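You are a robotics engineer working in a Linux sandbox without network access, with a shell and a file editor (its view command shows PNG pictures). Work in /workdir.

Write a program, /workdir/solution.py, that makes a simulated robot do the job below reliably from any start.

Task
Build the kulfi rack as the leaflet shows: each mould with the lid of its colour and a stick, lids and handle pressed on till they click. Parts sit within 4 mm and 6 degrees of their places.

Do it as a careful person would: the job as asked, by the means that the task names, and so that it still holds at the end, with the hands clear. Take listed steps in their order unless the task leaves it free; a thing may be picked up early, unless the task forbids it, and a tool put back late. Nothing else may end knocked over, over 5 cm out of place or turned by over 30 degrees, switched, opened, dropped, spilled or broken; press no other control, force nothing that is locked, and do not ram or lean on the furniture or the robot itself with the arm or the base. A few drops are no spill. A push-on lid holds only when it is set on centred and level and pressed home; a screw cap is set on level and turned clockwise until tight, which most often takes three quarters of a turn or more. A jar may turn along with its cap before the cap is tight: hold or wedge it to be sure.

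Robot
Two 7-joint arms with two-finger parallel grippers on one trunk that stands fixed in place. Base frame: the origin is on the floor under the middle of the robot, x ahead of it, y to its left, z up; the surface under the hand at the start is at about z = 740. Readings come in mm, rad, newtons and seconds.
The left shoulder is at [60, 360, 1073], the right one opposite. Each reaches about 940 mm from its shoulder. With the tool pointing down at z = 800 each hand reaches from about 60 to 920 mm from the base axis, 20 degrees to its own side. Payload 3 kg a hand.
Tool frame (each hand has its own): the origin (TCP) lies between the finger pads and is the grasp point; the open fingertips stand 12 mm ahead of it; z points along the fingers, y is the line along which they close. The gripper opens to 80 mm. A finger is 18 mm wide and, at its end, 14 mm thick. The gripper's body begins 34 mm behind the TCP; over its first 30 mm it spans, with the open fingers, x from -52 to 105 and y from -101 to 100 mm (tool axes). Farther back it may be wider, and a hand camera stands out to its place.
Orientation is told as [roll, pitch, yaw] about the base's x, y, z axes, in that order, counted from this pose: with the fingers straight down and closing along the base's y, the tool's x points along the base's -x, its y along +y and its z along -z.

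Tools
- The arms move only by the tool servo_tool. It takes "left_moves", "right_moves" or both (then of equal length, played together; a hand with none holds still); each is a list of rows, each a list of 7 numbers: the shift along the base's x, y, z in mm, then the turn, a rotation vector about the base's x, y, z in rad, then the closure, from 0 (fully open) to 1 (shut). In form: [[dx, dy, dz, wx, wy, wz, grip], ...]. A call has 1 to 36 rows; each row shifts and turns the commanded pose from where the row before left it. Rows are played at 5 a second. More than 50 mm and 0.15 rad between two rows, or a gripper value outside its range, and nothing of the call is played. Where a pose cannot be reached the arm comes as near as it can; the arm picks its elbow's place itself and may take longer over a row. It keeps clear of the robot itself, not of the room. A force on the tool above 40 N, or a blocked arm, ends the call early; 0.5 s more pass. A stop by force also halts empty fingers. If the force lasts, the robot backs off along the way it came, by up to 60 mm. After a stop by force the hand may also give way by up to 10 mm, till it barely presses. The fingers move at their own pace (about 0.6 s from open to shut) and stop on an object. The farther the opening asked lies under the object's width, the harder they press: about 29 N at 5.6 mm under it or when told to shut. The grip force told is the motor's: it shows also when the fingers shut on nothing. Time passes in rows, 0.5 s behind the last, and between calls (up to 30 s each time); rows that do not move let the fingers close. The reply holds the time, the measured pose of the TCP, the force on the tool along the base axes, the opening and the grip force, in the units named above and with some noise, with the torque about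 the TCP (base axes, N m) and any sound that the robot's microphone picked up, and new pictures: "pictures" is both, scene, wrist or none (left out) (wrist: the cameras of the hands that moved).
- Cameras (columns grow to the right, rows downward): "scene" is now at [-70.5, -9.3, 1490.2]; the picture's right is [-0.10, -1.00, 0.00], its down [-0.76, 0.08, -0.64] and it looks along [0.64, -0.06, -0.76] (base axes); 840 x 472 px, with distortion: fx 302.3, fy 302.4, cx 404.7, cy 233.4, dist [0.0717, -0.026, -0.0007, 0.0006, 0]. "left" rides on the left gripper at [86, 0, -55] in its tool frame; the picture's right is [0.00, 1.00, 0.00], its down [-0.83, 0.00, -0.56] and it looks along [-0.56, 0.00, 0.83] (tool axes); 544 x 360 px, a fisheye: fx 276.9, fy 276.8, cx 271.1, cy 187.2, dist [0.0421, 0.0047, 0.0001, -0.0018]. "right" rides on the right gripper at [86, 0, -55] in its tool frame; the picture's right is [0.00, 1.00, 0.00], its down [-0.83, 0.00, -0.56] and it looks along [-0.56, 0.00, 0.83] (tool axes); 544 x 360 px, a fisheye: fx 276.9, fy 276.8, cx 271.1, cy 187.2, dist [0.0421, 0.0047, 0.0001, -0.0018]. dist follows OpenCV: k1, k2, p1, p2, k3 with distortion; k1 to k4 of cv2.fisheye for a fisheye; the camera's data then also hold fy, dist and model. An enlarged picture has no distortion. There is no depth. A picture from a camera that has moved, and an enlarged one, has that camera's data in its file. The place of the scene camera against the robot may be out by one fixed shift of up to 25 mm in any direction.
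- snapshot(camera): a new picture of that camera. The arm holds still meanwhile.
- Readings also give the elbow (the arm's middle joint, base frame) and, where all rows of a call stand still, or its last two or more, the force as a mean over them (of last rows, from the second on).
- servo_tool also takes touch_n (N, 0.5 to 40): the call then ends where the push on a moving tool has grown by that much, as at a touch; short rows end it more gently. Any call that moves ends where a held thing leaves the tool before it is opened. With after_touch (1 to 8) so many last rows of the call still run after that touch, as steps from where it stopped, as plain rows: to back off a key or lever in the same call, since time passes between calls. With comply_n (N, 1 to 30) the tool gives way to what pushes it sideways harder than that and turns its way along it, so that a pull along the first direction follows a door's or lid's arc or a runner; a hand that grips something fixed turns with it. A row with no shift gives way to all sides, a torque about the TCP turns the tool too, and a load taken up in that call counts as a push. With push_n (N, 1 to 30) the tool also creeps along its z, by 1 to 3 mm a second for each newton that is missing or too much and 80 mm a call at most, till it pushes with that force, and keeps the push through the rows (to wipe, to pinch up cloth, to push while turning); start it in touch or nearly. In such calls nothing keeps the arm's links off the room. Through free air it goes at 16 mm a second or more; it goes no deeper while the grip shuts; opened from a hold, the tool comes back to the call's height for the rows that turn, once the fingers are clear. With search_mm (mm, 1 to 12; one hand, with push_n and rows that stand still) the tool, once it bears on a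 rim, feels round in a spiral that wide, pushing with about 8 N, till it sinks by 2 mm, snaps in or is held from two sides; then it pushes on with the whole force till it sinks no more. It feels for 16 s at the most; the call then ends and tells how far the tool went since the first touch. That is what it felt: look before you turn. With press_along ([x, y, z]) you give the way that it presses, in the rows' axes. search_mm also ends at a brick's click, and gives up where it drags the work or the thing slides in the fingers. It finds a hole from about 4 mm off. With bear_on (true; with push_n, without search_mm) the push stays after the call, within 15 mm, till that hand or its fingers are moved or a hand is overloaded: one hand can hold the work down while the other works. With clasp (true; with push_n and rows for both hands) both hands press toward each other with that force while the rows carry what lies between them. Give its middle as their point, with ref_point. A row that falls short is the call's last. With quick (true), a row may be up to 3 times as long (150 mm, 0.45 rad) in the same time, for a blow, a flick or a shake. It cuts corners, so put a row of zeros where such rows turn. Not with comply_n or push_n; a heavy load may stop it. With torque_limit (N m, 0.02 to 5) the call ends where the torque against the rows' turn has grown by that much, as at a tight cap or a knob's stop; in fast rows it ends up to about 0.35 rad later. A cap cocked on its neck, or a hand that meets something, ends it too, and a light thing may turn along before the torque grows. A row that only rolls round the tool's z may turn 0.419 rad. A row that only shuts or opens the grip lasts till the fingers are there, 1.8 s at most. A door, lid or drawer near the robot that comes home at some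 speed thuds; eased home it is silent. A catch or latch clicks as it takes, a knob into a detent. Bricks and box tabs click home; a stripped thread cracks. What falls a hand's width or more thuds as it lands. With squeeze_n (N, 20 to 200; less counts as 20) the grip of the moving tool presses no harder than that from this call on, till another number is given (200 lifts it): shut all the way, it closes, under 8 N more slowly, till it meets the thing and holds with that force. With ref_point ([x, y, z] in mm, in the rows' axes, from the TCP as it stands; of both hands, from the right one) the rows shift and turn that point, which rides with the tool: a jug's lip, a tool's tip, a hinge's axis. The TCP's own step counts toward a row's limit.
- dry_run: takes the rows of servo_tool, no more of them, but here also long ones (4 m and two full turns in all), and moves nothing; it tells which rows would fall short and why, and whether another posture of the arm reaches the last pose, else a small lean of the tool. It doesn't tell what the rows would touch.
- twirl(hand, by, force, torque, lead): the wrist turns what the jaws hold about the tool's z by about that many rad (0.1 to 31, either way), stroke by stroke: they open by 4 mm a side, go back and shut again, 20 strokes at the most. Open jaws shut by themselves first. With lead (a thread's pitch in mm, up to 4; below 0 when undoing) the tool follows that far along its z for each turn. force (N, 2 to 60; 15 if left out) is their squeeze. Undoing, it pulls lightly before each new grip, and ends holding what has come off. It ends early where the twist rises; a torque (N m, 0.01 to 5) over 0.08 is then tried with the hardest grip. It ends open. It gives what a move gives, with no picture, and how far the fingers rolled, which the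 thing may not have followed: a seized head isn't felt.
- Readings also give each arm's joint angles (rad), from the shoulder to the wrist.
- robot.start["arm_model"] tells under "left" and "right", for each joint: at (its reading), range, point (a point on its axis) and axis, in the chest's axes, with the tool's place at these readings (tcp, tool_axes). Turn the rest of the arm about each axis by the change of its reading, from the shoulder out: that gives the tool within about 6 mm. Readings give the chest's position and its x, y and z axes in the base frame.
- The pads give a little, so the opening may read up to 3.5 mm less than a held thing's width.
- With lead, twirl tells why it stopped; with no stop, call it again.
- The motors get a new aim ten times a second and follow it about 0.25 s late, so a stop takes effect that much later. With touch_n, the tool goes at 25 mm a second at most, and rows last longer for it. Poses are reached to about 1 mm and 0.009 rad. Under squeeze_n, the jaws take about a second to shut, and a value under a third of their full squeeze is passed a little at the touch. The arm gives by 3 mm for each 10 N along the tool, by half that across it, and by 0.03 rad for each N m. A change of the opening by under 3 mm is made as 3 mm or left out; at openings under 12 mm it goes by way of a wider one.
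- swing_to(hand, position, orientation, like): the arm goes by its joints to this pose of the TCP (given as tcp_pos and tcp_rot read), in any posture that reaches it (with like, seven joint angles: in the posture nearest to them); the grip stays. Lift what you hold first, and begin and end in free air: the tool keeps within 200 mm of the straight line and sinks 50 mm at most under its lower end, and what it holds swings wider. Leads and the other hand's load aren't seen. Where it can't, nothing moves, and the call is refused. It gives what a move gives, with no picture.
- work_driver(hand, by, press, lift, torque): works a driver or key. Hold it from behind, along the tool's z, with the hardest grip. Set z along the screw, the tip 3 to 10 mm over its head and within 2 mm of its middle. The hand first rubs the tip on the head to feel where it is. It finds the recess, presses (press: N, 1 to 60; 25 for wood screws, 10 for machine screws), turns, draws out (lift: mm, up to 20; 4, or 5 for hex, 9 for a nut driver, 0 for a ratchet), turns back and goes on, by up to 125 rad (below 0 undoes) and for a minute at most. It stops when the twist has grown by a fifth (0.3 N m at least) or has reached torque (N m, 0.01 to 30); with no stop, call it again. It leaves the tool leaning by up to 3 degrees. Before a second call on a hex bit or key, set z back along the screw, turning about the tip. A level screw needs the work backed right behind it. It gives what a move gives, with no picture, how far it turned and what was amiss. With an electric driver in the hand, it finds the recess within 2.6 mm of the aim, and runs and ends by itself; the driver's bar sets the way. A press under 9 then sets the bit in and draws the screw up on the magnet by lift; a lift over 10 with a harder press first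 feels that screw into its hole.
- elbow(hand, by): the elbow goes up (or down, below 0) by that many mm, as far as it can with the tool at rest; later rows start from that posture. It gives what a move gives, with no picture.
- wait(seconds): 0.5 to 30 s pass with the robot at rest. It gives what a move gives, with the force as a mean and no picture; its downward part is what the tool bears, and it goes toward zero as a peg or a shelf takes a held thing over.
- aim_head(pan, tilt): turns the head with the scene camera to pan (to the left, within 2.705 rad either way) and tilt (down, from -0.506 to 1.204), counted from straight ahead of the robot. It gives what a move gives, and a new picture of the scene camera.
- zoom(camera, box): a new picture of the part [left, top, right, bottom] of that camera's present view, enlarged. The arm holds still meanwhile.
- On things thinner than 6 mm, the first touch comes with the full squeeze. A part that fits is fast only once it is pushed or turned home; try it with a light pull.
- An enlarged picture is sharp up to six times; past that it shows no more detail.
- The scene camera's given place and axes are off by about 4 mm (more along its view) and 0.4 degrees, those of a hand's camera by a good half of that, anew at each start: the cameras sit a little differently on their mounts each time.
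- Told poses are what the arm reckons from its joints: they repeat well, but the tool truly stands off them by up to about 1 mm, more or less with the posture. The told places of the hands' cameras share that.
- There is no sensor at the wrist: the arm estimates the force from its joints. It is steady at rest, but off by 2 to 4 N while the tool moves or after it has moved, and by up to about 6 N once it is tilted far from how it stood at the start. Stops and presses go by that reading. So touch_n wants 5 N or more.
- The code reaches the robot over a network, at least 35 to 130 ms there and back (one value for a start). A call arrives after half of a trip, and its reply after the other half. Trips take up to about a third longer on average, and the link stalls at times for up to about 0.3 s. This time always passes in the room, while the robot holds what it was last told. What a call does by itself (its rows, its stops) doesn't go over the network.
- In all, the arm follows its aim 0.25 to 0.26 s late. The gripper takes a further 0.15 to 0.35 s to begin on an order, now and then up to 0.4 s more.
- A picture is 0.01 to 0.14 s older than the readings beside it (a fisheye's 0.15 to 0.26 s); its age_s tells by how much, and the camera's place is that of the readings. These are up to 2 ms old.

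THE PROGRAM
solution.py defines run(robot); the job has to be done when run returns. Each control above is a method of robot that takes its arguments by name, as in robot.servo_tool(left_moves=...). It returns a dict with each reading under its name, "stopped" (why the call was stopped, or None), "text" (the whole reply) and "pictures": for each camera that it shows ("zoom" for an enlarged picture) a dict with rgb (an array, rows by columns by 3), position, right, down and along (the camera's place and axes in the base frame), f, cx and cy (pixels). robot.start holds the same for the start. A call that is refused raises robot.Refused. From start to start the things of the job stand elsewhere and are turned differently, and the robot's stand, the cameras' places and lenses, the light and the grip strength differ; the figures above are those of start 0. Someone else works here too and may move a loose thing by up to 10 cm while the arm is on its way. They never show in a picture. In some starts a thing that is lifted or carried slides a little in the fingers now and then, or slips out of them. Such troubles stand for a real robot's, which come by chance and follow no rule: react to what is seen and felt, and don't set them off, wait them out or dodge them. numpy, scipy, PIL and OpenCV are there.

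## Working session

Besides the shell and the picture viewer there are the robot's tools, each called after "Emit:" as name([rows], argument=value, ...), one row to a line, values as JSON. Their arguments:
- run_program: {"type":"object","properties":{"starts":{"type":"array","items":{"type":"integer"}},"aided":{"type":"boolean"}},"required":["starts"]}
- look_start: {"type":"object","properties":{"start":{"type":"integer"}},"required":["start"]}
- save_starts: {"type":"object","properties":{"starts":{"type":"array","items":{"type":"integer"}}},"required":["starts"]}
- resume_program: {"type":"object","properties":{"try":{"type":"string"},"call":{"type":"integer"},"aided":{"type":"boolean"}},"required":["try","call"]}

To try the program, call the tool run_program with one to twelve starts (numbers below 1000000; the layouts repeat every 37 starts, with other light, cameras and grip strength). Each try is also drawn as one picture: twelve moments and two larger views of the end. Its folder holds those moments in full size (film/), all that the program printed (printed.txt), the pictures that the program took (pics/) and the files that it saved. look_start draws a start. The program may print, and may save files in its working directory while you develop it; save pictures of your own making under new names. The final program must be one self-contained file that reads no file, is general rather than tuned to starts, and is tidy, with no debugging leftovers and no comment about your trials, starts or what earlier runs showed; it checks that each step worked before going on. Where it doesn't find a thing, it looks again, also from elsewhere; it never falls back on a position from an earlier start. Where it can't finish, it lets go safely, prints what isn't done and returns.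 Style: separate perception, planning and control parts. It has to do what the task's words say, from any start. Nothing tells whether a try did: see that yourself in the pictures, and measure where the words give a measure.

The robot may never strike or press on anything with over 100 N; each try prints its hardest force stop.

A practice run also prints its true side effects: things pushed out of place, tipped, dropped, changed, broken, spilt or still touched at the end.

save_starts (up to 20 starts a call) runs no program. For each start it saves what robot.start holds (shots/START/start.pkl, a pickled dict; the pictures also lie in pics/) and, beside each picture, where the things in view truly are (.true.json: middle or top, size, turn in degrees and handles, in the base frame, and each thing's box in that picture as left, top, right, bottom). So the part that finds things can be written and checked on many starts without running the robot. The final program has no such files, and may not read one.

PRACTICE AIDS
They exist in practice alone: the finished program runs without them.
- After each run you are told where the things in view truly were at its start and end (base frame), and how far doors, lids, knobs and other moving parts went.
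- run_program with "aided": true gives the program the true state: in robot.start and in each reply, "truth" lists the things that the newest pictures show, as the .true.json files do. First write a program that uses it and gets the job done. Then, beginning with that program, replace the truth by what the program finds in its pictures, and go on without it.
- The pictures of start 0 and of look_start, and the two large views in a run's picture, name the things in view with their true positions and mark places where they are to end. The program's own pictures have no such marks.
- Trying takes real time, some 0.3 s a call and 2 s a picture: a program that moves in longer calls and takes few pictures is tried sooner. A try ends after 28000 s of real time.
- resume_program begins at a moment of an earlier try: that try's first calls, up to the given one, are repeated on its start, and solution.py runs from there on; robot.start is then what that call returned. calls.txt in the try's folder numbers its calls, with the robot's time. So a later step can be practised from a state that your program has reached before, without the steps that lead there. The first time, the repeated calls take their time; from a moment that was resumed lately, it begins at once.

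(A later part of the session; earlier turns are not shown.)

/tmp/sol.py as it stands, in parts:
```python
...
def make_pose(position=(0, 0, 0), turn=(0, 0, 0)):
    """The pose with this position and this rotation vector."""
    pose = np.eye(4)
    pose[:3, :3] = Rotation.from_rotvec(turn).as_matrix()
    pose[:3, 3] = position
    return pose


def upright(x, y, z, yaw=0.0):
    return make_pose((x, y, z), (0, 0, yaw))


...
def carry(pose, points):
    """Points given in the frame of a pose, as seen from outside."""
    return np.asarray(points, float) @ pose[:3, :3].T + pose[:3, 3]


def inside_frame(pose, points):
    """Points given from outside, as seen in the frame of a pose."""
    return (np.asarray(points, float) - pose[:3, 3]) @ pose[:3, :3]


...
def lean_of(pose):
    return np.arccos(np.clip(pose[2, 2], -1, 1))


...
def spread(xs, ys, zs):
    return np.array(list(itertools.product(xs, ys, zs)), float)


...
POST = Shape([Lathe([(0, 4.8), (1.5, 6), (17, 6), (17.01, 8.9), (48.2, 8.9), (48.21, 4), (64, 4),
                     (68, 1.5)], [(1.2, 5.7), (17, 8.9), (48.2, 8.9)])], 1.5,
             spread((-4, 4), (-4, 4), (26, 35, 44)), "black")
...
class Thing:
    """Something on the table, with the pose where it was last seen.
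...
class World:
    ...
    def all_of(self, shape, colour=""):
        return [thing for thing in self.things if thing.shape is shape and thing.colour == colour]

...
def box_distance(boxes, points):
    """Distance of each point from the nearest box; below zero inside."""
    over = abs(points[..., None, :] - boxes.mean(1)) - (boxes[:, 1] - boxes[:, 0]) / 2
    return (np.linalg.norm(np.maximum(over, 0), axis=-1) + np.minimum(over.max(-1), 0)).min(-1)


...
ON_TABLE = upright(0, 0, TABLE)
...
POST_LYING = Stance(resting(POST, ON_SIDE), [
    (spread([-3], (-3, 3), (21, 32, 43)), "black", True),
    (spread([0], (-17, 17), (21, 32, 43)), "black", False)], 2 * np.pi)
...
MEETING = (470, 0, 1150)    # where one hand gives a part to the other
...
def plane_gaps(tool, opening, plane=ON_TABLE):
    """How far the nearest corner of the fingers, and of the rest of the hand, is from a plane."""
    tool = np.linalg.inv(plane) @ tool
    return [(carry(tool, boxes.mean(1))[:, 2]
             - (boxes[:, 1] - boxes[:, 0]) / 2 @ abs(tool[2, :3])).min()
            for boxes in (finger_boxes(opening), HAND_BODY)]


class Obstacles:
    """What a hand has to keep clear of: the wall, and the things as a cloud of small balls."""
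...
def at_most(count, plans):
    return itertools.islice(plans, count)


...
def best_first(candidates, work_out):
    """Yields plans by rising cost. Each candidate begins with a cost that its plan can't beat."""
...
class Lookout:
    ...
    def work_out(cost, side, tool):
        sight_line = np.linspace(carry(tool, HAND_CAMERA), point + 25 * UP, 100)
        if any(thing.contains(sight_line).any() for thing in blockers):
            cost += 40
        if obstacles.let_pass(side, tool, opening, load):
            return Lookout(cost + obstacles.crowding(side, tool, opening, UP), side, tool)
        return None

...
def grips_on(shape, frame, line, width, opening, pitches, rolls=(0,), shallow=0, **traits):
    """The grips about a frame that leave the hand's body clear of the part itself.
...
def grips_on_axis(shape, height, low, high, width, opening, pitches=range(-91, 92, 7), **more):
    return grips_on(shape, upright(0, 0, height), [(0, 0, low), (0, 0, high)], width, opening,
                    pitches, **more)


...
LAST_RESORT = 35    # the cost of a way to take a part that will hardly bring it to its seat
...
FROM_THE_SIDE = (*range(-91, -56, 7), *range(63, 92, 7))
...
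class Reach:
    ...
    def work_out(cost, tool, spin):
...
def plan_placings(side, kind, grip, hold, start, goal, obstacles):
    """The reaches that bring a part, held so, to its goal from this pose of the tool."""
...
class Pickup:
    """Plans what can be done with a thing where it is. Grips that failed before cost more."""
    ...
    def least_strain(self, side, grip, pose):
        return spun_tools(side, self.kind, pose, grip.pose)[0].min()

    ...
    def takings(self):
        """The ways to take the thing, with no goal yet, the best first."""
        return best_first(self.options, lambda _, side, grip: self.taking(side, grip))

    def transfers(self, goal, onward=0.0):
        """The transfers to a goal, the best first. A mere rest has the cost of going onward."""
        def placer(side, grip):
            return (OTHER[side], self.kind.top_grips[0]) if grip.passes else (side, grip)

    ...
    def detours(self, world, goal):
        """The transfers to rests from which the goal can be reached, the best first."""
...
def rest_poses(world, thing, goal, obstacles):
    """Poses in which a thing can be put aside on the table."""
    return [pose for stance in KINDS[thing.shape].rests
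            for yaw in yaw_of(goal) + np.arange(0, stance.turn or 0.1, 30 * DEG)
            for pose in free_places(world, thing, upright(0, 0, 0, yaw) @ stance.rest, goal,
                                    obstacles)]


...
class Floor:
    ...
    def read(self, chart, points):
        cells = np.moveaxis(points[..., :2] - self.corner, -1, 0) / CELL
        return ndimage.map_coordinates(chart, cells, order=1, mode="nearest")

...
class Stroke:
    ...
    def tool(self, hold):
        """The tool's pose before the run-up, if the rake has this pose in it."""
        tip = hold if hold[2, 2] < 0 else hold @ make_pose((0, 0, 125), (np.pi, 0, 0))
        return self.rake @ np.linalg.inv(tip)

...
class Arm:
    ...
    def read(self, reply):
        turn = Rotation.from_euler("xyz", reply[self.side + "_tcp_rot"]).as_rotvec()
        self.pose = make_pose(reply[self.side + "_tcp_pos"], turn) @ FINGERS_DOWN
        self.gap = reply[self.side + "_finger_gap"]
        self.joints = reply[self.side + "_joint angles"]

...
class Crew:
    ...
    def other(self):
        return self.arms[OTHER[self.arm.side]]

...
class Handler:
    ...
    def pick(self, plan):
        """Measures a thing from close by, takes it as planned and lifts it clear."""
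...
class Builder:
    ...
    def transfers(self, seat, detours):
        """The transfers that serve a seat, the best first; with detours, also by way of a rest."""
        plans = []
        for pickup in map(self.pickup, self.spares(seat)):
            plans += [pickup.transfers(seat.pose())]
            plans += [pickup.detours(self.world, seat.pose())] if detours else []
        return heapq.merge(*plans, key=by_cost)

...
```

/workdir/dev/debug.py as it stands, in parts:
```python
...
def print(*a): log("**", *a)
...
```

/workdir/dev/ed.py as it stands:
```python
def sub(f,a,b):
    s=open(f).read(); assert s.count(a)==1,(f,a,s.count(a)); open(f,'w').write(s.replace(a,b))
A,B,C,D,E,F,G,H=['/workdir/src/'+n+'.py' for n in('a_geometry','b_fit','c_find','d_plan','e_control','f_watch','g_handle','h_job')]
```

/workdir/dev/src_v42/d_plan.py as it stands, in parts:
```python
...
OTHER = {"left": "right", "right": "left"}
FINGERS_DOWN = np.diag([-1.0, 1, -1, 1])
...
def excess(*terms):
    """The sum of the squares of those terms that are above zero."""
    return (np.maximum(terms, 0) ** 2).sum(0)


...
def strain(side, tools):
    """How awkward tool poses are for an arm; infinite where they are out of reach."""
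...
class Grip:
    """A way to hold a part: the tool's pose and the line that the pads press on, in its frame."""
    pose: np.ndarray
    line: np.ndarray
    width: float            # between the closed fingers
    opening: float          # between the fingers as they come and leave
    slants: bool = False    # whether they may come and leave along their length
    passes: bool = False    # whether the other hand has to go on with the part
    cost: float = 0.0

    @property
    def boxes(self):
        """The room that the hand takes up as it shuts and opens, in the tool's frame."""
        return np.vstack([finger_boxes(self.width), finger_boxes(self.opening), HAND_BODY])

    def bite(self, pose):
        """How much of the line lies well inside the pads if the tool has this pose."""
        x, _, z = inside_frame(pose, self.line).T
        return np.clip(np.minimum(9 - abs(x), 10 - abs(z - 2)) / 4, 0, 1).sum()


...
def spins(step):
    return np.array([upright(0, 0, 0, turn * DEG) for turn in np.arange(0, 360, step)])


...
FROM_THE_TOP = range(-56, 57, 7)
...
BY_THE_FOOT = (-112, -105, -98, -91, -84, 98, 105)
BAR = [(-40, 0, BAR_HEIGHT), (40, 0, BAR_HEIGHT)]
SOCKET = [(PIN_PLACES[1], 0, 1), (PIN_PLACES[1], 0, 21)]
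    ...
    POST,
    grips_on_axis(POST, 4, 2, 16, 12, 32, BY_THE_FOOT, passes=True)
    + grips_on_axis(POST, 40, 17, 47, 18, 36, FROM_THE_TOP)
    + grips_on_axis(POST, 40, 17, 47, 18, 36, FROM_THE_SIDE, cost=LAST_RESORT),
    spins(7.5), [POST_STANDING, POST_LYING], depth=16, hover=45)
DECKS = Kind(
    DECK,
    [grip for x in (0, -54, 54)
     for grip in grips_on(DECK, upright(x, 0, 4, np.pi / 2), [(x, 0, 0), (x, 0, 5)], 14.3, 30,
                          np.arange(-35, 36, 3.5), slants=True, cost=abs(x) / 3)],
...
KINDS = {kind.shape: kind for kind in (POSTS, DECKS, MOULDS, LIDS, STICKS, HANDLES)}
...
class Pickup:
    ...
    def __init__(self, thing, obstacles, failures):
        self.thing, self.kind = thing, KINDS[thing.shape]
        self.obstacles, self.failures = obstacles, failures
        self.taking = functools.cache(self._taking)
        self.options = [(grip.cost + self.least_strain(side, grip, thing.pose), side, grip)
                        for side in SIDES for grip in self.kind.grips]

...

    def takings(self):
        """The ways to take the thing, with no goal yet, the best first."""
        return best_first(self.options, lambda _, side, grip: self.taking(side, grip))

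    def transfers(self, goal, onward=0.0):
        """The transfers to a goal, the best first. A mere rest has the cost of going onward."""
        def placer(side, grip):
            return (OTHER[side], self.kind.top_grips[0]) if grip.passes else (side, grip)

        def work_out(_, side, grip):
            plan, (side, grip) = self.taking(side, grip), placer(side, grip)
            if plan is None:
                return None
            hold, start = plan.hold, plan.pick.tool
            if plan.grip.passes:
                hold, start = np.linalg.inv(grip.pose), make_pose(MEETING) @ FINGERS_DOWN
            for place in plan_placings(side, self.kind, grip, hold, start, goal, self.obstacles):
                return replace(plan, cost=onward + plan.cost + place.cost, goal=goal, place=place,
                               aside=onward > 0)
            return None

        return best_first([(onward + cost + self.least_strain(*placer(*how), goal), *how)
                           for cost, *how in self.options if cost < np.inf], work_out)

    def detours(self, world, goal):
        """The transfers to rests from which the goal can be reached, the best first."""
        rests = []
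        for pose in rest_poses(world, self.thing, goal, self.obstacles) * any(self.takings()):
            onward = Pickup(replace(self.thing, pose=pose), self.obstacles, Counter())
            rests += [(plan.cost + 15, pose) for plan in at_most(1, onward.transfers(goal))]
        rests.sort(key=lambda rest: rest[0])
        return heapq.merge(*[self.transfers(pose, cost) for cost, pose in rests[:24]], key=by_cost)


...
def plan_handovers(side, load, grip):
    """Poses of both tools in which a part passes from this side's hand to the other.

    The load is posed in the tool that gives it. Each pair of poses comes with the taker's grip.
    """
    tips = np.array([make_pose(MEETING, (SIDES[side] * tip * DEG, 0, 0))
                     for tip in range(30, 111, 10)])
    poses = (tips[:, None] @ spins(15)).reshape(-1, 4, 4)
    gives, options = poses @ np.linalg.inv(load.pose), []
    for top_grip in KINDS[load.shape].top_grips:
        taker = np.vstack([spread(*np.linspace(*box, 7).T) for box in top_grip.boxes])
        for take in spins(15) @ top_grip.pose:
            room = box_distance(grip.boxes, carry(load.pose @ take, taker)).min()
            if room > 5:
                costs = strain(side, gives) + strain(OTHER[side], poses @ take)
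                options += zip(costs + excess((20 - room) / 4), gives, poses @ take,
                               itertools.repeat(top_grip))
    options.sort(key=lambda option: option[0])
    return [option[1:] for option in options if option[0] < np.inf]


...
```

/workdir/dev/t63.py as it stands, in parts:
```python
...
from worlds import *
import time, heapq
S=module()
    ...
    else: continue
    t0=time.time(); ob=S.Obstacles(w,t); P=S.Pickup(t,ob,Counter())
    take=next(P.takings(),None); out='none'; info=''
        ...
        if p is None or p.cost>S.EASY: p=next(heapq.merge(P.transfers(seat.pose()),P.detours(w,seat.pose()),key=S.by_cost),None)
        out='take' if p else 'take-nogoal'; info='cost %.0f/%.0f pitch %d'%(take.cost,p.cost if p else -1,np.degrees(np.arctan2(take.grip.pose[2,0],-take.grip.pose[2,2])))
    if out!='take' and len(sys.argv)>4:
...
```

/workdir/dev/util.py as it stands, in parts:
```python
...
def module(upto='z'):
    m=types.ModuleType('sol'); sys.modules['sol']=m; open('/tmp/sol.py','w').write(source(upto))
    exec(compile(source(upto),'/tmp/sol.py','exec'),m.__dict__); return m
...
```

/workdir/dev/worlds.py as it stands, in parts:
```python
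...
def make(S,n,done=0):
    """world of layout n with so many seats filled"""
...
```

```bash
cd /workdir/dev; cat x_drop.py; cat ed.py; cat ev.sh; grep -n "def held_freedom" -A16 ../src/b_fit.py; sed -n 80,125p ../src/c_find.py
```

```text
# ---- practice only: drops on purpose, to test the recovery
RNG = np.random.default_rng(int(time.time() * 1000) % 2 ** 31)
CHANCE = {"post": .3, "deck": .25, "mould": .3, "lid": .3, "stick": .3, "handle": .7}
DROP = {"left": None, "count": Counter()}
def _armed(self, out, thing, grip, spin):
    DROP["left"] = None
    if RNG.uniform() < CHANCE[thing.name.split()[-1]] and DROP["count"][thing] < 1 and not STATE.get("raking"):
        DROP["left"] = RNG.uniform()
wrap_method(Arm, "grasp", after=_armed)
_play = Arm.play
def play(self, poses, **options):
    if self.part and DROP["left"] is not None and not options and len(poses) > 3:
        first = self.way_out is not None
        if first and DROP["left"] > .25: return _play(self, poses, **options)
        k = int(len(poses) * (.5 + 2 * DROP["left"] if first else (DROP["left"] - .25) / .75))
        DROP["left"] = None; DROP["count"][self.part] += 1; thing = self.part
        poses = poses[:k + 3]
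        if len(poses) > 30: _play(self, poses[:-30]); poses = poses[-30:]
        rows = self.rows(poses)
        for r in rows[self.side + "_moves"][-4:]: r[6] = 1 - (self.grip.width + 5) / 80
        self.read(self.robot.servo_tool(**rows)); self.aim = self.pose
        self.robot.wait(seconds=1)
        self.read(self.robot.servo_tool(**self.rows([self.aim] * 3)))
        log("** DROPPED", thing.name, self.carried.middle, "gap", self.gap)
        self.check_grip("")
        return _play(self, [poses[-1]])
    return _play(self, poses, **options)
Arm.play = play
def _where(self, out, t, e):
    key = t.name.split()[-1]; B = np.linalg.inv(self.world.all_of(BASE)[0].pose)
    T = [u for u in STATE["truth"] if u["name"].endswith(key) and t.colour in u["name"]]
    u = min(T, key=lambda u: np.linalg.norm(u["centre"] - t.middle)) if T else None
    L = B @ t.pose
    log("** LANDED", t.name, out, carry(B, t.middle), "lean %.0f" % (lean_of(t.pose) / DEG), "dir %.0f" % (np.degrees(np.arctan2(L[1, 2], L[0, 2])) % 180), *(("TRUE", carry(B, u["centre"]), u["tilt"]) if u else ()))
    WORLDS.append([(o.name, o.pose) for o in self.world.things] + [self.world.things.index(t)])
    pickle.dump(WORLDS, open("worlds.pkl", "wb"))
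WORLDS = []
wrap_method(Observer, "locate", after=_where)
def build(self):
    STATE.update(world=self.world, builder=self)
    self.observer.survey()
    self.steps = leaflet_steps(self.world)
    while seats := self.due_seats():
        live = [seat for seat in seats if seat.patience > 0 and seat.ready]
        if not live:
            log("** SKIP", [s.name for s in seats])
            self.steps = [[s for s in step if s not in seats] for step in self.steps]
            continue
        self.attempt(live)
Builder.build = build
_choose = Builder.choose_rake
def choose_rake(self, seats):
    try: return _choose(self, seats)
    except Setback:
        for s in seats: s.patience = 0
        raise
Builder.choose_rake = choose_rake
_run2 = run
def run(robot):
    builtins_print, builtins.print = builtins.print, (lambda *a, **k: builtins_print(*a, **k) if "file" in k else None)
    _run2(robot)
    builtins.print = builtins_print
wrap_method(Builder, "rake_out", before=lambda s, t, p: STATE.update(raking=True))
wrap_method(Builder, "attempt", before=lambda s, seats: STATE.update(raking=False))
def sub(f,a,b):
    s=open(f).read(); assert s.count(a)==1,(f,a,s.count(a)); open(f,'w').write(s.replace(a,b))
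A,B,C,D,E,F,G,H=['/workdir/src/'+n+'.py' for n in('a_geometry','b_fit','c_find','d_plan','e_control','f_watch','g_handle','h_job')]
#!/bin/bash
# events of a run
for d in /workdir/runs/$1_start${2:-*}; do echo "== ${d##*/} $(tail -1 $d/log.txt)"; grep -E "\*\*|SERIES" $d/log.txt | grep -vE "untwist|locate[d ]|slipped out" | sed 's/  */ /g; s/\*\* //' | cut -c1-${3:-130}; done
    (np.array([(19, 0, 70), (16.5, 9.5, 70), (16.5, -9.5, 70)]), "", True),
    (spread([16], (-5, 0, 5), (25, 42)), "", False),
    (np.vstack([spread((-8, 4), (-29, 29), [85]), [(-30, 0, 85)]]), "", False)])
MOULD_LYING = Stance(resting(MOULD, (0, np.pi / 2 - np.arctan(6.7 / 85), 0)), [
    (np.vstack([spread([-19], [0], (61, 69)), spread([-15], (-12, 12), (61, 69))]), "", True),
    (np.vstack([spread([-15], (-6, 0, 6), (8, 22, 36, 50)), [(-20, 0, 80)]]), "pale", True),
    (spread([0], (-31, 31), (20, 65)), "", False)], 2 * np.pi)
LID_FLAT = Stance(ON_TABLE, [
    (circle(17, 12, 9)[0], "", True),
    (np.vstack([spread((-8, 8), (-31, 31), [6]), [(31, 0, 0), (-31, 0, 12)]]), "", False)])
LID_OVERTURNED = Stance(resting(LID, (np.pi, 0, 0)), [
    (circle(17, 0, 9)[0], "", True),
    (np.vstack([spread((-8, 8), (-31, 31), [6]), [(33, 0, 12), (-31, 0, 0)]]), "", False)])
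LID_ON_EDGE = Stance(resting(LID, ON_SIDE), [
    (np.vstack([spread([-12], (-17, 17), [6]), spread([-22], (-7, 7), [6])]), "", True),
    (np.vstack([spread([0], (-33, 33), [6]), spread([0], [0], (-26, 38))]), "", False)], 2 * np.pi)
STICK_LYING = stick_tipped(90, np.pi, 1.0)
HANDLE_STANDING, HANDLE_LYING = handle_tipped(0), handle_tipped(90)

# The stances in which each shape is looked for; the first is the one that it has at the start.
STANCES = {
    BASE: [BASE_FLAT], HOLDER: [HOLDER_FULL], LEAFLET: [LEAFLET_STANDING], TRAY: [],
    DECK: [DECK_FLAT.at(DECK_STAND[2]), DECK_FLAT],
    POST: [POST_STANDING.at(8), POST_LYING],
    MOULD: [MOULD_STANDING, MOULD_LYING],
    LID: [LID_FLAT, LID_OVERTURNED, LID_ON_EDGE],
    STICK: [STICK_LYING, *map(stick_tipped, (60, 35))],
    HANDLE: [HANDLE_STANDING.at(HANDLE_STAND[2]), HANDLE_STANDING.at(40), HANDLE_LYING,
             HANDLE_LYING.at(14), *[handle_tipped(angle).at(4) for angle in (20, 40, 60, 75)]]}


def span_of(thing):
    """How far a thing reaches out sideways from its middle."""
    return np.linalg.norm((thing.points - thing.middle)[:, :2], axis=1).max()


def colour_score(view, stance, colour, x, y, yaw):
    """For each place and turn, how well the colours there match the stance's probes."""
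    score, live = np.ones(len(x)), np.arange(len(x))
    for points, paint, wanted in stance.probes:
        cos, sin = np.cos(yaw[live, None]), np.sin(yaw[live, None])
        px, py, pz = carry(stance.rest, points).T
        world = np.stack(np.broadcast_arrays(x[live, None] + cos * px - sin * py,
                                             y[live, None] + sin * px + cos * py, pz), -1)
        pixels = np.rint(view.project(world)).astype(int)
        shown = view.shows(pixels, 0)
```

```bash
cd /workdir/dev; cat > /tmp/e1.py <<'E'
from ed import *
sub(D,'''BAR = [(-40''','''OVER_THE_FOOT = (*range(-140, -97, 14), *range(98, 141, 14))
POST_WAIST = [(0, -3, 34), (0, 3, 34)]
BAR = [(-40''')
sub(D,'''    + grips_on_axis(POST, 40, 17, 47, 18, 36, FROM_THE_SIDE, cost=LAST_RESORT),
''','''    + grips_on_axis(POST, 40, 17, 47, 18, 36, FROM_THE_SIDE, cost=LAST_RESORT)
    + grips_on_axis(POST, 30, 17, 47, 18, 32, OVER_THE_FOOT, cost=LAST_RESORT)
    + [grip for aside, turn in itertools.product((0, -4.5, 4.5), (-np.pi / 2, np.pi / 2))
       for grip in grips_on(POST, make_pose((aside, 0, 34), (turn, 0, 0)), POST_WAIST, 68, 80, [0],
                            cost=12 + abs(aside))],
''')
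E
PYTHONPATH=. python3 /tmp/e1.py
cat > t65.py <<'E'
from worlds import *
S=module()
for n,x,y,a in ((35,-30,82,351),(17,135,60,342),(1,87,86,309),(26,-24,95,288)):
    w,steps=make(S,n,0); B=w.all_of(S.BASE)[0].pose; t=w.all_of(S.POST)[0]; t.carrier=None
    t.pose=B@S.upright(x,y,-740,a*S.DEG)@S.POST_LYING.rest; ob=S.Obstacles(w,t); print('==',n,t.middle)
    P=S.Pickup(t,ob,Counter()); print([(p.side,round(p.cost),p.grip.width,p.pick.tool[:3,2]) for p in S.at_most(4,P.takings())])
    goal=steps[0][0].pose()
    for pose in S.rest_poses(w,t,goal,ob):
        on=next(S.Pickup(S.replace(t,pose=pose),ob,Counter()).transfers(goal),None); to=next(P.transfers(pose,1),None)
        if on or to: print(S.inside_frame(B,pose[:3,3])[:2].round(), 'lean %.0f'%(S.lean_of(pose)/S.DEG), 'dir %.0f'%np.degrees(np.arctan2(*(pose[:3,2]@B[:3,:2])[::-1])), 'onward',on and round(on.cost),'to',to and round(to.cost))
E
python3 t65.py 2>&1 | cut -c1-200
```

```text
== 35 [600.55 395.44 748.51]
[('left', 12, 68, array([-0., -0., -1.])), ('left', 17, 68, array([-0., -0., -1.])), ('left', 17, 68, array([ 0.13,  0.02, -0.99])), ('left', 24, 68, array([ 0.26,  0.03, -0.97]))]
[-132.   96.] lean 0 dir 0 onward 2 to None
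[-273.   62.] lean 0 dir 0 onward 3 to None
[-148.   91.] lean 90 dir 0 onward None to 27
[-176.   38.] lean 90 dir 90 onward None to 27
[-132.   72.] lean 90 dir 120 onward None to 39
[-80.  91.] lean 90 dir 180 onward None to 30
[-181.   88.] lean 90 dir -90 onward None to 38
[343.  88.] lean 90 dir -90 onward None to 21
[-166.  131.] lean 90 dir -60 onward None to 28
[274.  98.] lean 90 dir -60 onward None to 52
== 17 [ 603.26 -134.47  748.51]
[('right', 14, 68, array([ 0.07, -0.11, -0.99])), ('left', 15, 68, array([-0.,  0., -1.])), ('right', 17, 68, array([ 0.19, -0.33, -0.92])), ('left', 19, 68, array([-0.,  0., -1.]))]
[-169.   79.] lean 0 dir 0 onward 15 to None
[-178.  -99.] lean 0 dir 0 onward 5 to None
[-54.  86.] lean 0 dir 0 onward 3 to None
[-170.   20.] lean 90 dir 90 onward None to 42
[-50.  70.] lean 90 dir 150 onward None to 37
[-109.  104.] lean 90 dir -30 onward None to 23
== 1 [ 660.29 -106.33  748.51]
[('left', 37, 18, array([ 0.1 , -0.01, -0.99])), ('right', 37, 18, array([-0.02,  0.  , -1.  ])), ('left', 39, 18, array([-0.02,  0.  , -1.  ])), ('right', 39, 18, array([ 0.1 , -0.01, -0.99]))]
[-287.   38.] lean 0 dir 0 onward 24 to None
[-237. -115.] lean 0 dir 0 onward 12 to None
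[-84.  89.] lean 0 dir 0 onward 19 to None
[69. 89.] lean 0 dir 0 onward 12 to None
[-237.  -81.] lean 90 dir -90 onward None to 48
== 26 [653.09  61.57 748.51]
[('left', 37, 18, array([ 0.1 ,  0.04, -0.99])), ('left', 37, 18, array([-0.02, -0.01, -1.  ])), ('right', 37, 18, array([ 0.1 ,  0.04, -0.99])), ('right', 37, 18, array([-0.02, -0.01, -1.  ]))]
[-221. -119.] lean 0 dir 0 onward 3 to None
[-170.   94.] lean 0 dir 0 onward 3 to None
[-44.  85.] lean 0 dir 0 onward 2 to None
[-297.   84.] lean 0 dir 0 onward 3 to None
[ 210. -198.] lean 90 dir 60 onward 9 to None
[-201. -137.] lean 90 dir 90 onward 17 to None
[ 231. -149.] lean 90 dir 90 onward None to 45
[-204. -149.] lean 90 dir 120 onward 15 to None
[-190. -118.] lean 90 dir 150 onward 7 to None
[-154.  105.] lean 90 dir -120 onward 13 to None
[-298.  100.] lean 90 dir -90 onward 9 to None
[-316.   78.] lean 90 dir -60 onward 13 to None
[-249.  -84.] lean 90 dir -30 onward None to 40
```

```bash
cd /workdir/dev; cp src_v42/d_plan.py ../src/d_plan.py; cat > /tmp/e1.py <<'E'
from ed import *
sub(D,'''    @property
    def top_grips(self):
        """The grips that take the part from its top, the straightest first."""
        return sorted(self.grips, key=lambda grip: grip.pose[2, 2])[:5]
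''','''    def takeovers(self, grip, hold):
        """Yields how the other hand can take a part that is held so, the plainest grips first.

        Each way is a cost, a grip and the pose of the other tool in the part's frame.
        """
        tops = [(top.cost + (lean_of(top.pose @ FINGERS_DOWN) / 0.3) ** 2, top)
                for top in self.grips if not top.passes and top.cost < LAST_RESORT]
        for cost, top in sorted(tops, key=lambda entry: entry[0]):
            taker = np.vstack([spread(*np.linspace(*box, 7).T) for box in top.boxes])
            for take in spins(15) @ top.pose:
                room = box_distance(grip.boxes, carry(hold @ take, taker)).min()
                if room > 5:
                    yield cost + excess((20 - room) / 4), top, take

    @functools.cache
    def next_grip(self, grip):
        """The grip with which the other hand will probably go on."""
        return next(self.takeovers(grip, np.linalg.inv(grip.pose)))[1]
''')
sub(D,'''BAR = [(-40''','''ALL_ROUND = (*range(-140, -62, 14), *range(70, 141, 14))
POST_WAIST = [(0, -3, 34), (0, 3, 34)]
BAR = [(-40''')
sub(D,'''    grips_on_axis(POST, 4, 2, 16, 12, 32, BY_THE_FOOT, passes=True)
    + grips_on_axis(POST, 40, 17, 47, 18, 36, FROM_THE_TOP)
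    + grips_on_axis(POST, 40, 17, 47, 18, 36, FROM_THE_SIDE, cost=LAST_RESORT),
''','''    grips_on_axis(POST, 4, 2, 16, 12, 28, ALL_ROUND, passes=True, cost=5)
    + grips_on_axis(POST, 26, 17, 47, 18, 32, ALL_ROUND, passes=True, cost=15)
    + grips_on_axis(POST, 40, 17, 47, 18, 36, FROM_THE_TOP)
    + grips_on_axis(POST, 61, 49, 65, 8, 24, range(-56, 57, 14), cost=12)
    + [grip for aside, turn in itertools.product((0, -4.5, 4.5), (-np.pi / 2, np.pi / 2))
       for grip in grips_on(POST, make_pose((aside, 0, 34), (turn, 0, 0)), POST_WAIST, 68, 80, [0],
                            passes=True, cost=15 + abs(aside))],
''')
sub(D,'''            return (OTHER[side], self.kind.top_grips[0]) if grip.passes else (side, grip)
''','''            return (OTHER[side], self.kind.next_grip(grip)) if grip.passes else (side, grip)
''')
sub(D,'''range(30, 111, 10)])''','''range(0, 111, 10)])''')
sub(D,'''    for top_grip in KINDS[load.shape].top_grips:
        taker = np.vstack([spread(*np.linspace(*box, 7).T) for box in top_grip.boxes])
        for take in spins(15) @ top_grip.pose:
            room = box_distance(grip.boxes, carry(load.pose @ take, taker)).min()
            if room > 5:
                costs = strain(side, gives) + strain(OTHER[side], poses @ take)
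                options += zip(costs + excess((20 - room) / 4), gives, poses @ take,
                               itertools.repeat(top_grip))
''','''    for cost, top, take in KINDS[load.shape].takeovers(grip, load.pose):
        costs = cost + strain(side, gives) + strain(OTHER[side], poses @ take)
        options += zip(costs, gives, poses @ take, itertools.repeat(top))
''')
E
PYTHONPATH=. python3 /tmp/e1.py
cat > t66.py <<'E'
from worlds import *
import time
S=module()
pitch=lambda g: round(np.degrees(np.arctan2(g.pose[2,0],-g.pose[2,2])))
for kind,name in ((S.POSTS,'post'),(S.MOULDS,'mould'),(S.LIDS,'lid')):
    for g in kind.grips:
        if not g.passes: continue
        t0=time.time(); hold=np.linalg.inv(g.pose)
        first=next(kind.takeovers(g,hold),None); t1=time.time()-t0
        out=[]
        for side in ('left',):
            load=S.Thing(name,kind.shape,S.make_pose((0,0,4.5))@hold)
            for give,take,top in S.plan_handovers(side,load,g)[:1]:
                out.append('%s w%d p%d strain %.0f %.0f room %.0f'%(side,top.width,pitch(top),S.strain(side,give),S.strain(S.OTHER[side],take),
                   S.box_distance(g.boxes,S.carry(np.linalg.inv(give)@take,np.vstack([S.spread(*np.linspace(*b,7).T) for b in top.boxes]))).min()))
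        print(name,'w',g.width,'pitch',pitch(g),'->',first and ('w%d p%d c%.0f'%(first[1].width,pitch(first[1]),first[0])),'%.1fs'%t1,'|',*out,'%.1fs'%(time.time()-t0-t1))
E
python3 t66.py
```

```text
post w 12 pitch -140 -> w18 p0 c7 0.0s | left w18 p14 strain 6 6 room 14 4.4s
post w 12 pitch -126 -> w18 p0 c7 0.0s | left w18 p0 strain 7 5 room 15 3.7s
post w 12 pitch -112 -> w18 p0 c5 0.0s | left w18 p14 strain 6 1 room 13 3.7s
post w 12 pitch -98 -> w18 p0 c3 0.0s | left w18 p7 strain 5 1 room 15 3.7s
post w 12 pitch -84 -> w18 p0 c3 0.0s | left w18 p7 strain 3 2 room 12 3.2s
post w 12 pitch -70 -> w18 p-7 c10 0.2s | left w18 p-7 strain 3 2 room 10 2.9s
post w 12 pitch 70 -> w18 p-49 c16 1.5s | left w18 p-49 strain 6 6 room 9 3.0s
post w 12 pitch 84 -> w18 p-28 c9 0.8s | left w18 p-28 strain 6 2 room 12 2.9s
post w 12 pitch 98 -> w18 p-7 c5 0.1s | left w18 p-7 strain 7 2 room 13 3.3s
post w 12 pitch 112 -> w18 p0 c5 0.0s | left w18 p14 strain 6 1 room 13 3.5s
post w 12 pitch 126 -> w18 p0 c7 0.0s | left w18 p14 strain 7 3 room 12 3.7s
post w 12 pitch 140 -> w18 p0 c7 0.0s | left w18 p14 strain 7 6 room 14 3.8s
post w 18 pitch -140 -> w8 p0 c21 2.0s | left w8 p28 strain 6 4 room 12 3.3s
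post w 18 pitch -126 -> w8 p0 c20 2.0s | left w8 p14 strain 7 3 room 11 3.3s
post w 18 pitch -112 -> w8 p0 c18 2.0s | left w8 p14 strain 6 1 room 12 3.3s
post w 18 pitch -98 -> w8 p0 c15 2.0s | left w8 p14 strain 3 3 room 13 3.3s
post w 18 pitch -84 -> w8 p0 c16 2.1s | left w8 p0 strain 4 2 room 12 3.2s
post w 18 pitch -70 -> w8 p-14 c22 2.2s | left w8 p-14 strain 4 1 room 10 3.2s
post w 18 pitch 70 -> w8 p-56 c32 2.9s | left w8 p-42 strain 6 4 room 6 3.1s
post w 18 pitch 84 -> w8 p-28 c21 2.1s | left w8 p-28 strain 6 2 room 11 2.9s
post w 18 pitch 98 -> w8 p-14 c18 2.0s | left w8 p14 strain 7 1 room 12 2.9s
post w 18 pitch 112 -> w8 p0 c18 1.8s | left w8 p14 strain 7 1 room 12 2.8s
post w 18 pitch 126 -> w8 p0 c20 1.9s | left w8 p14 strain 7 3 room 11 3.2s
post w 18 pitch 140 -> w8 p0 c21 2.0s | left w8 p28 strain 7 4 room 12 3.3s
post w 68 pitch 0 -> None 3.0s | left w18 p-56 strain 8 6 room 9 3.0s
post w 68 pitch 0 -> None 3.1s | left w18 p-56 strain 6 8 room 9 3.0s
post w 68 pitch 0 -> None 3.0s | left w18 p-56 strain 8 6 room 9 3.0s
post w 68 pitch 0 -> None 3.0s | left w18 p-56 strain 6 8 room 9 3.0s
post w 68 pitch 0 -> None 3.0s | left w18 p-56 strain 7 7 room 9 2.9s
post w 68 pitch 0 -> None 2.9s | left w18 p-56 strain 6 8 room 9 2.9s
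mould w 35 pitch -112 -> w41 p0 c3 0.0s | left w41 p14 strain 6 1 room 17 2.4s
mould w 35 pitch -105 -> w41 p0 c2 0.0s | left w41 p14 strain 6 1 room 18 2.3s
mould w 35 pitch -98 -> w41 p0 c1 0.0s | left w41 p21 strain 3 2 room 18 2.2s
mould w 35 pitch -91 -> w41 p0 c1 0.0s | left w41 p14 strain 3 1 room 17 2.1s
mould w 35 pitch -84 -> w41 p0 c2 0.0s | left w41 p7 strain 4 1 room 15 2.1s
mould w 35 pitch 98 -> w41 p-7 c4 0.1s | left w41 p-7 strain 7 2 room 16 2.1s
mould w 35 pitch 105 -> w41 p0 c2 0.0s | left w41 p-7 strain 8 1 room 18 2.1s
lid w 47 pitch 152 -> w47 p0 c8 0.0s | left w47 p0 strain 9 8 room 13 4.1s
lid w 47 pitch 159 -> w47 p0 c5 0.0s | left w47 p0 strain 9 9 room 17 4.2s
lid w 47 pitch 166 -> w47 p0 c13 0.0s | left w47 p14 strain 9 9 room 17 4.1s
lid w 47 pitch 173 -> w47 p0 c11 0.0s | left w47 p21 strain 9 9 room 17 4.2s
lid w 47 pitch 180 -> w47 p0 c10 0.0s | left w47 p-21 strain 9 9 room 17 4.1s
lid w 47 pitch -173 -> w47 p0 c11 0.0s | left w47 p-21 strain 9 9 room 17 4.1s
lid w 47 pitch -166 -> w47 p0 c13 0.0s | left w47 p-21 strain 8 9 room 16 4.1s
lid w 47 pitch -159 -> w47 p0 c5 0.0s | left w47 p0 strain 9 9 room 17 4.1s
lid w 47 pitch -152 -> w47 p0 c8 0.0s | left w47 p0 strain 9 8 room 13 4.3s
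```

```bash
cd /workdir/dev; cat > /tmp/e2.py <<'E'
from ed import *
sub(D,'''            taker = np.vstack([spread(*np.linspace(*box, 7).T) for box in top.boxes])
            for take in spins(15) @ top.pose:
                room = box_distance(grip.boxes, carry(hold @ take, taker)).min()
                if room > 5:
                    yield cost + excess((20 - room) / 4), top, take

    @functools.cache
    def next_grip(self, grip):
        """The grip with which the other hand will probably go on."""
        return next(self.takeovers(grip, np.linalg.inv(grip.pose)))[1]
''','''            for take in spins(15) @ top.pose:
                if (room := grip.room_for(top, hold @ take)) > 6:
                    room = min(room, top.room_for(grip, np.linalg.inv(hold @ take)))
                if room > 6:
                    yield cost + excess((20 - room) / 4), top, take
''')
sub(D,'''    def bite(self, pose):''','''    @functools.cached_property
    def points(self):
        return np.vstack([spread(*np.linspace(*box, 7).T) for box in self.boxes])

    def room_for(self, other, pose):
        """How far the points of another hand, posed so in the tool's frame, are from this one."""
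        return box_distance(self.boxes, carry(pose, other.points)).min()

    def bite(self, pose):''')
s=open(D).read()
a=s.index('        def placer(side, grip):'); b=s.index('    def detours(')
s=s[:a]+'''        def work_out(_, side, grip):
            for plan, *carried in filter(None, [self.carrying(side, grip)]):
                pass

'''+s[b:]
s=s.replace('''        def work_out(_, side, grip):
            for plan, *carried in filter(None, [self.carrying(side, grip)]):
                pass

''','''        def work_out(_, side, grip):
            if not (carrier := self.carrier(side, grip)):
                return None
            plan, (cost, side, *holding) = self.taking(side, grip), carrier
            for place in plan_placings(side, self.kind, *holding, goal, self.obstacles):
                return replace(plan, cost=onward + plan.cost + cost + place.cost, goal=goal,
                               place=place, aside=onward > 0)
            return None

        return best_first(
            [(onward + cost + (0 if grip.passes else self.least_strain(side, grip, goal)), side, grip)
             for cost, side, grip in self.options if cost < np.inf], work_out)

''')
open(D,'w').write(s)
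sub(D,'''        self.taking = functools.cache(self._taking)
''','''        self.taking, self.carrier = functools.cache(self._taking), functools.cache(self._carrier)
''')
sub(D,'''    def takings(self):''','''    def _carrier(self, side, grip):
        """What brings the thing on: an added cost, the side, grip and hold, and the tool's start."""
        plan = self.taking(side, grip)
        if plan and not grip.passes:
            return 0, side, grip, plan.hold, plan.pick.tool
        for cost, top, _ in self.kind.takeovers(grip, plan.hold) if plan else ():
            return cost, OTHER[side], top, np.linalg.inv(top.pose), make_pose(MEETING) @ FINGERS_DOWN
        return None

    def takings(self):''')
E
PYTHONPATH=. python3 /tmp/e2.py
sed -i "s/info='cost %.0f\/%.0f pitch %d'%(take.cost,p.cost if p else -1,/info='%s w%d cost %.0f\/%.0f pitch %d'%('ASIDE' if p and p.aside else '',(p or take).grip.width,take.cost,p.cost if p else -1,/" t63.py
timeout 570 python3 t63.py post - 60 > /tmp/p0.txt; cat /tmp/p0.txt
```

```text
0 lay 17 at 135 60 342 to leaf 45 take-nogoal  w68 cost 17/-1 pitch 0 76s
1 lay 18 at -27 103 10 to leaf 59 none  1s
2 lay 32 at 75 74 175 to leaf 22 take ASIDE w68 cost 22/108 pitch 0 367s
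3 lay 27 at 12 74 58 to leaf 25 none  1s
4 lay 11 at -138 101 165 to leaf 18 none  0s
5 lay 35 at -131 112 307 to leaf 43 take-nogoal  w68 cost 31/-1 pitch 0 83s
6 lay 7 at 113 95 99 to leaf 54 take  w12 cost 7/17 pitch -84 10s
7 lay 21 at -105 96 322 to leaf 26 none  1s
8 lay 29 at 132 66 356 to leaf 6 none  1s
```

```bash
cd /workdir/dev; cat > /tmp/e3.py <<'E'
from ed import *
s=open(D).read()
a=s.index('    def _carrier('); b=s.index('    def takings(self)')
s=s[:a]+s[b:]
a=s.index('        def work_out(_, side, grip):\n            if not (carrier'); b=s.index('    def detours(')
s=s[:a]+'''        def work_out(cost, side, grip):
            plan = self.taking(side, grip)
            if plan is None:
                return None
            cost, hold, start = onward + plan.cost, plan.hold, plan.pick.tool
            if grip.passes:
                side, (more, grip, _) = OTHER[side], self.kind.likely_takeover(grip)
                cost, hold, start = cost + more, np.linalg.inv(grip.pose), MEETING_POSE
            for place in plan_placings(side, self.kind, grip, hold, start, goal, self.obstacles):
                return replace(plan, cost=cost + place.cost, goal=goal, place=place,
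                               aside=onward > 0)
            return None

        def at_goal(side, grip):
            return 0 if grip.passes else self.least_strain(side, grip, goal)

        return best_first([(onward + cost + at_goal(*how), *how)
                           for cost, *how in self.options if cost < np.inf], work_out)

'''+s[b:]
s=s.replace('MEETING_POSE','make_pose(MEETING) @ FINGERS_DOWN')
open(D,'w').write(s)
sub(D,'''        self.taking, self.carrier = functools.cache(self._taking), functools.cache(self._carrier)
''','''        self.taking = functools.cache(self._taking)
''')
sub(D,'''                for top in self.grips if not top.passes and top.cost < LAST_RESORT]
''','''                for top in self.grips
                if not top.passes and plane_gaps(ON_TABLE @ top.pose, top.opening)[1] > 20]
''')
sub(D,'''                    yield cost + excess((20 - room) / 4), top, take
''','''                    yield cost + excess((20 - room) / 4), top, take

    @functools.cache
    def likely_takeover(self, grip):
        """The first takeover, if the part sits a little toward the fingertips as it mostly does."""
        return next(self.takeovers(grip, make_pose((0, 0, 4)) @ np.linalg.inv(grip.pose)), None)
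''')
E
PYTHONPATH=. python3 /tmp/e3.py
sed -i 's/first=next(kind.takeovers(g,hold),None)/first=kind.likely_takeover(g)/' t66.py; python3 t66.py
```

```text
post w 12 pitch -140 -> w18 p0 c4 0.0s | left w18 p14 strain 6 6 room 14 6.7s
post w 12 pitch -126 -> w18 p0 c4 0.0s | left w18 p0 strain 7 5 room 15 5.2s
post w 12 pitch -112 -> w18 p0 c3 0.0s | left w18 p14 strain 6 1 room 13 5.8s
post w 12 pitch -98 -> w18 p0 c2 0.0s | left w18 p7 strain 5 1 room 15 5.3s
post w 12 pitch -84 -> w18 p0 c3 0.0s | left w18 p7 strain 3 2 room 12 3.8s
post w 12 pitch -70 -> w18 p-7 c10 0.2s | left w18 p-7 strain 3 2 room 10 2.8s
post w 12 pitch 70 -> w8 p56 c28 2.4s | left w18 p56 strain 6 7 room 7 2.5s
post w 12 pitch 84 -> w18 p-21 c13 0.6s | left w18 p-28 strain 6 2 room 12 2.9s
post w 12 pitch 98 -> w18 p0 c8 0.0s | left w18 p-7 strain 7 2 room 13 3.4s
post w 12 pitch 112 -> w18 p0 c3 0.0s | left w18 p14 strain 6 1 room 13 4.1s
post w 12 pitch 126 -> w18 p0 c4 0.0s | left w18 p14 strain 7 3 room 12 5.0s
post w 12 pitch 140 -> w18 p0 c4 0.0s | left w18 p14 strain 7 6 room 14 5.2s
post w 18 pitch -140 -> w8 p0 c17 1.5s | left w8 p28 strain 6 4 room 12 3.5s
post w 18 pitch -126 -> w8 p0 c17 1.4s | left w8 p14 strain 7 3 room 11 3.3s
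post w 18 pitch -112 -> w8 p0 c16 1.4s | left w8 p14 strain 6 1 room 12 3.3s
post w 18 pitch -98 -> w8 p0 c15 1.5s | left w8 p14 strain 3 3 room 13 3.3s
post w 18 pitch -84 -> w8 p0 c16 1.5s | left w8 p0 strain 4 2 room 12 2.9s
post w 18 pitch -70 -> w8 p-14 c22 1.6s | left w8 p-14 strain 4 1 room 10 2.4s
post w 18 pitch 70 -> None 2.3s | 2.4s
post w 18 pitch 84 -> w8 p-28 c19 1.9s | left w8 p-28 strain 6 2 room 11 2.7s
post w 18 pitch 98 -> w8 p0 c20 1.6s | left w8 p14 strain 7 1 room 12 2.9s
post w 18 pitch 112 -> w8 p0 c16 1.5s | left w8 p14 strain 7 1 room 12 3.1s
post w 18 pitch 126 -> w8 p0 c17 1.5s | left w8 p14 strain 7 3 room 11 3.4s
post w 18 pitch 140 -> w8 p0 c17 1.5s | left w8 p28 strain 7 4 room 12 3.4s
post w 68 pitch 0 -> w18 p56 c22 1.5s | left w18 p56 strain 6 9 room 9 2.4s
post w 68 pitch 0 -> w18 p56 c22 1.5s | left w18 p56 strain 6 8 room 9 2.5s
post w 68 pitch 0 -> w18 p56 c19 1.5s | left w18 p56 strain 6 9 room 9 2.4s
post w 68 pitch 0 -> w18 p56 c20 1.5s | left w18 p56 strain 6 8 room 9 2.6s
post w 68 pitch 0 -> w18 p56 c20 1.6s | left w18 p56 strain 6 7 room 8 2.7s
post w 68 pitch 0 -> w18 p56 c19 1.6s | left w18 p56 strain 6 8 room 9 2.9s
mould w 35 pitch -112 -> w41 p0 c2 0.0s | left w41 p14 strain 6 1 room 17 6.3s
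mould w 35 pitch -105 -> w41 p0 c1 0.0s | left w41 p14 strain 6 1 room 18 5.9s
mould w 35 pitch -98 -> w41 p0 c1 0.0s | left w41 p21 strain 3 2 room 18 5.1s
mould w 35 pitch -91 -> w41 p0 c1 0.0s | left w41 p14 strain 3 1 room 17 4.6s
mould w 35 pitch -84 -> w41 p0 c2 0.0s | left w41 p7 strain 4 1 room 15 4.2s
mould w 35 pitch 98 -> w41 p0 c8 0.0s | left w41 p-7 strain 7 2 room 16 4.6s
mould w 35 pitch 105 -> w41 p0 c1 0.0s | left w41 p-7 strain 8 1 room 18 4.9s
lid w 47 pitch 152 -> w47 p0 c6 0.0s | left w47 p0 strain 9 8 room 13 1.3s
lid w 47 pitch 159 -> w47 p0 c5 0.0s | left w47 p0 strain 9 9 room 17 1.3s
lid w 47 pitch 166 -> w47 p0 c4 0.1s | left w47 p14 strain 9 9 room 17 1.3s
lid w 47 pitch 173 -> w47 p0 c11 0.0s | left w47 p14 strain 10 9 room 18 1.3s
lid w 47 pitch 180 -> w47 p0 c10 0.0s | left w47 p21 strain 9 9 room 17 1.3s
lid w 47 pitch -173 -> w47 p0 c11 0.0s | left w47 p-14 strain 10 9 room 18 1.3s
lid w 47 pitch -166 -> w47 p0 c4 0.0s | left w47 p-14 strain 9 9 room 17 1.3s
lid w 47 pitch -159 -> w47 p0 c5 0.0s | left w47 p0 strain 9 9 room 17 1.2s
lid w 47 pitch -152 -> w47 p0 c6 0.0s | left w47 p0 strain 9 8 room 13 1.2s
```

```bash
cd /workdir/dev; cat > /tmp/e4.py <<'E'
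from ed import *
sub(D,"ALL_ROUND = (*range(-140, -62, 14), *range(70, 141, 14))","ALL_ROUND = (*range(-140, -69, 14), *range(84, 141, 14))")
sub(D,"@ np.linalg.inv(grip.pose)), None)","@ np.linalg.inv(grip.pose)))")
E
PYTHONPATH=. python3 /tmp/e4.py
sed -i 's/^    t0=time.time(); ob=/    if k%2!=int(os.environ.get("HALF",k%2)): continue\n    t0=time.time(); ob=/; s/^import time, heapq/import time, heapq, os/' t63.py
(HALF=0 timeout 570 python3 t63.py post - 60 > /tmp/p0.txt &) ; HALF=1 timeout 570 python3 t63.py post - 60 > /tmp/p1.txt; sort -n /tmp/p0.txt /tmp/p1.txt
```

```text
0 lay 17 at 135 60 342 to leaf 45 take  w68 cost 17/55 pitch 0 13s
Counter({'none': 14, 'take': 13, 'take-nogoal': 3}) 328.4842002391815
Counter({'take': 15, 'none': 13, 'take-nogoal': 2}) 294.16455364227295
1 lay 18 at -27 103 10 to leaf 59 none  1s
2 lay 32 at 75 74 175 to leaf 22 take-nogoal  w68 cost 22/-1 pitch 0 45s
3 lay 27 at 12 74 58 to leaf 25 none  1s
4 lay 11 at -138 101 165 to leaf 18 none  0s
5 lay 35 at -131 112 307 to leaf 43 take-nogoal  w68 cost 31/-1 pitch 0 47s
6 lay 7 at 113 95 99 to leaf 54 take  w12 cost 7/17 pitch -84 1s
7 lay 21 at -105 96 322 to leaf 26 none  1s
8 lay 29 at 132 66 356 to leaf 6 none  1s
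9 lay 15 at 77 83 231 to leaf 36 take ASIDE w18 cost 24/62 pitch -56 45s
10 lay 23 at -36 98 6 to leaf 47 none  1s
11 lay 14 at 150 73 306 to leaf 50 none  1s
12 lay 7 at 92 111 131 to leaf 36 take  w12 cost 5/15 pitch -84 1s
13 lay 22 at -38 95 46 to leaf 31 take  w12 cost 9/13 pitch -98 0s
14 lay 13 at -75 53 347 to leaf 31 none  1s
15 lay 8 at 136 61 184 to leaf 63 none  1s
16 lay 27 at 65 74 48 to leaf 37 none  1s
17 lay 5 at 115 78 8 to leaf 45 none  1s
18 lay 21 at -131 55 347 to leaf 63 none  1s
19 lay 30 at 76 80 48 to leaf 54 take  w18 cost 22/45 pitch 98 3s
20 lay 5 at -115 57 168 to leaf 24 none  1s
21 lay 14 at -87 59 354 to leaf 19 take  w68 cost 35/87 pitch 0 39s
22 lay 4 at -136 52 29 to leaf 54 take ASIDE w68 cost 25/77 pitch 0 24s
23 lay 0 at -70 75 297 to leaf 45 take  w18 cost 28/51 pitch -70 1s
24 lay 13 at 84 74 329 to leaf 23 none  1s
25 lay 27 at 100 83 340 to leaf 37 take-nogoal  w68 cost 31/-1 pitch 0 21s
26 lay 22 at -120 95 230 to leaf 57 take  w18 cost 28/52 pitch -70 1s
27 lay 30 at -68 75 341 to leaf 60 take  w68 cost 46/81 pitch 0 29s
28 lay 26 at -85 79 195 to leaf 60 take  w68 cost 15/50 pitch 0 2s
29 lay 35 at -30 82 351 to leaf 44 take-nogoal  w68 cost 15/-1 pitch 0 34s
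30 lay 35 at -18 89 255 to leaf 35 take-nogoal  w18 cost 16/-1 pitch 84 37s
31 lay 6 at -58 99 94 to leaf 37 take  w12 cost 6/11 pitch -84 1s
32 lay 26 at -24 95 288 to leaf 39 take  w18 cost 20/46 pitch 84 1s
33 lay 14 at 92 73 226 to leaf 39 none  1s
34 lay 12 at 148 49 298 to leaf 37 none  1s
35 lay 29 at 5 59 189 to leaf 27 take ASIDE w68 cost 35/85 pitch 0 42s
36 lay 18 at -1 67 156 to leaf 96 none  1s
37 lay 20 at 111 85 181 to leaf 28 take  w12 cost 16/41 pitch 0 1s
38 lay 14 at 86 83 195 to leaf 29 take  w68 cost 22/80 pitch 0 39s
39 lay 34 at 146 86 179 to leaf 80 take  w18 cost 17/42 pitch 0 1s
40 lay 6 at -84 82 138 to leaf 56 take  w18 cost 33/57 pitch 0 1s
41 lay 6 at -39 104 326 to leaf 31 take  w68 cost 32/73 pitch 0 48s
42 lay 18 at 127 143 212 to leaf 22 take  w68 cost 28/65 pitch 0 24s
43 lay 31 at -149 67 274 to leaf 43 none  0s
44 lay 30 at -90 75 219 to leaf 60 none  1s
45 lay 5 at 101 68 216 to leaf 52 none  1s
46 lay 10 at -38 57 189 to leaf 22 take  w68 cost 36/78 pitch 0 36s
47 lay 19 at -40 71 40 to leaf 31 none  1s
48 lay 10 at -16 57 196 to leaf 20 none  1s
49 lay 16 at 37 106 26 to leaf 22 none  1s
50 lay 27 at 96 65 329 to leaf 52 take ASIDE w12 cost 23/70 pitch -70 18s
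51 lay 23 at -68 115 333 to leaf 29 none  1s
52 lay 10 at -147 79 335 to leaf 16 none  1s
53 lay 1 at 87 86 309 to leaf 59 take  w18 cost 24/43 pitch 84 1s
54 lay 22 at -46 65 345 to leaf 61 take  w68 cost 24/63 pitch 0 38s
55 lay 11 at -19 75 39 to leaf 25 none  1s
56 lay 23 at 92 109 77 to leaf 41 take  w12 cost 7/14 pitch -98 1s
57 lay 27 at 138 86 271 to leaf 42 none  1s
58 lay 36 at 18 116 115 to leaf 37 take  w12 cost 6/13 pitch -84 1s
59 lay 23 at 109 88 53 to leaf 62 take  w18 cost 16/35 pitch -98 3s
```

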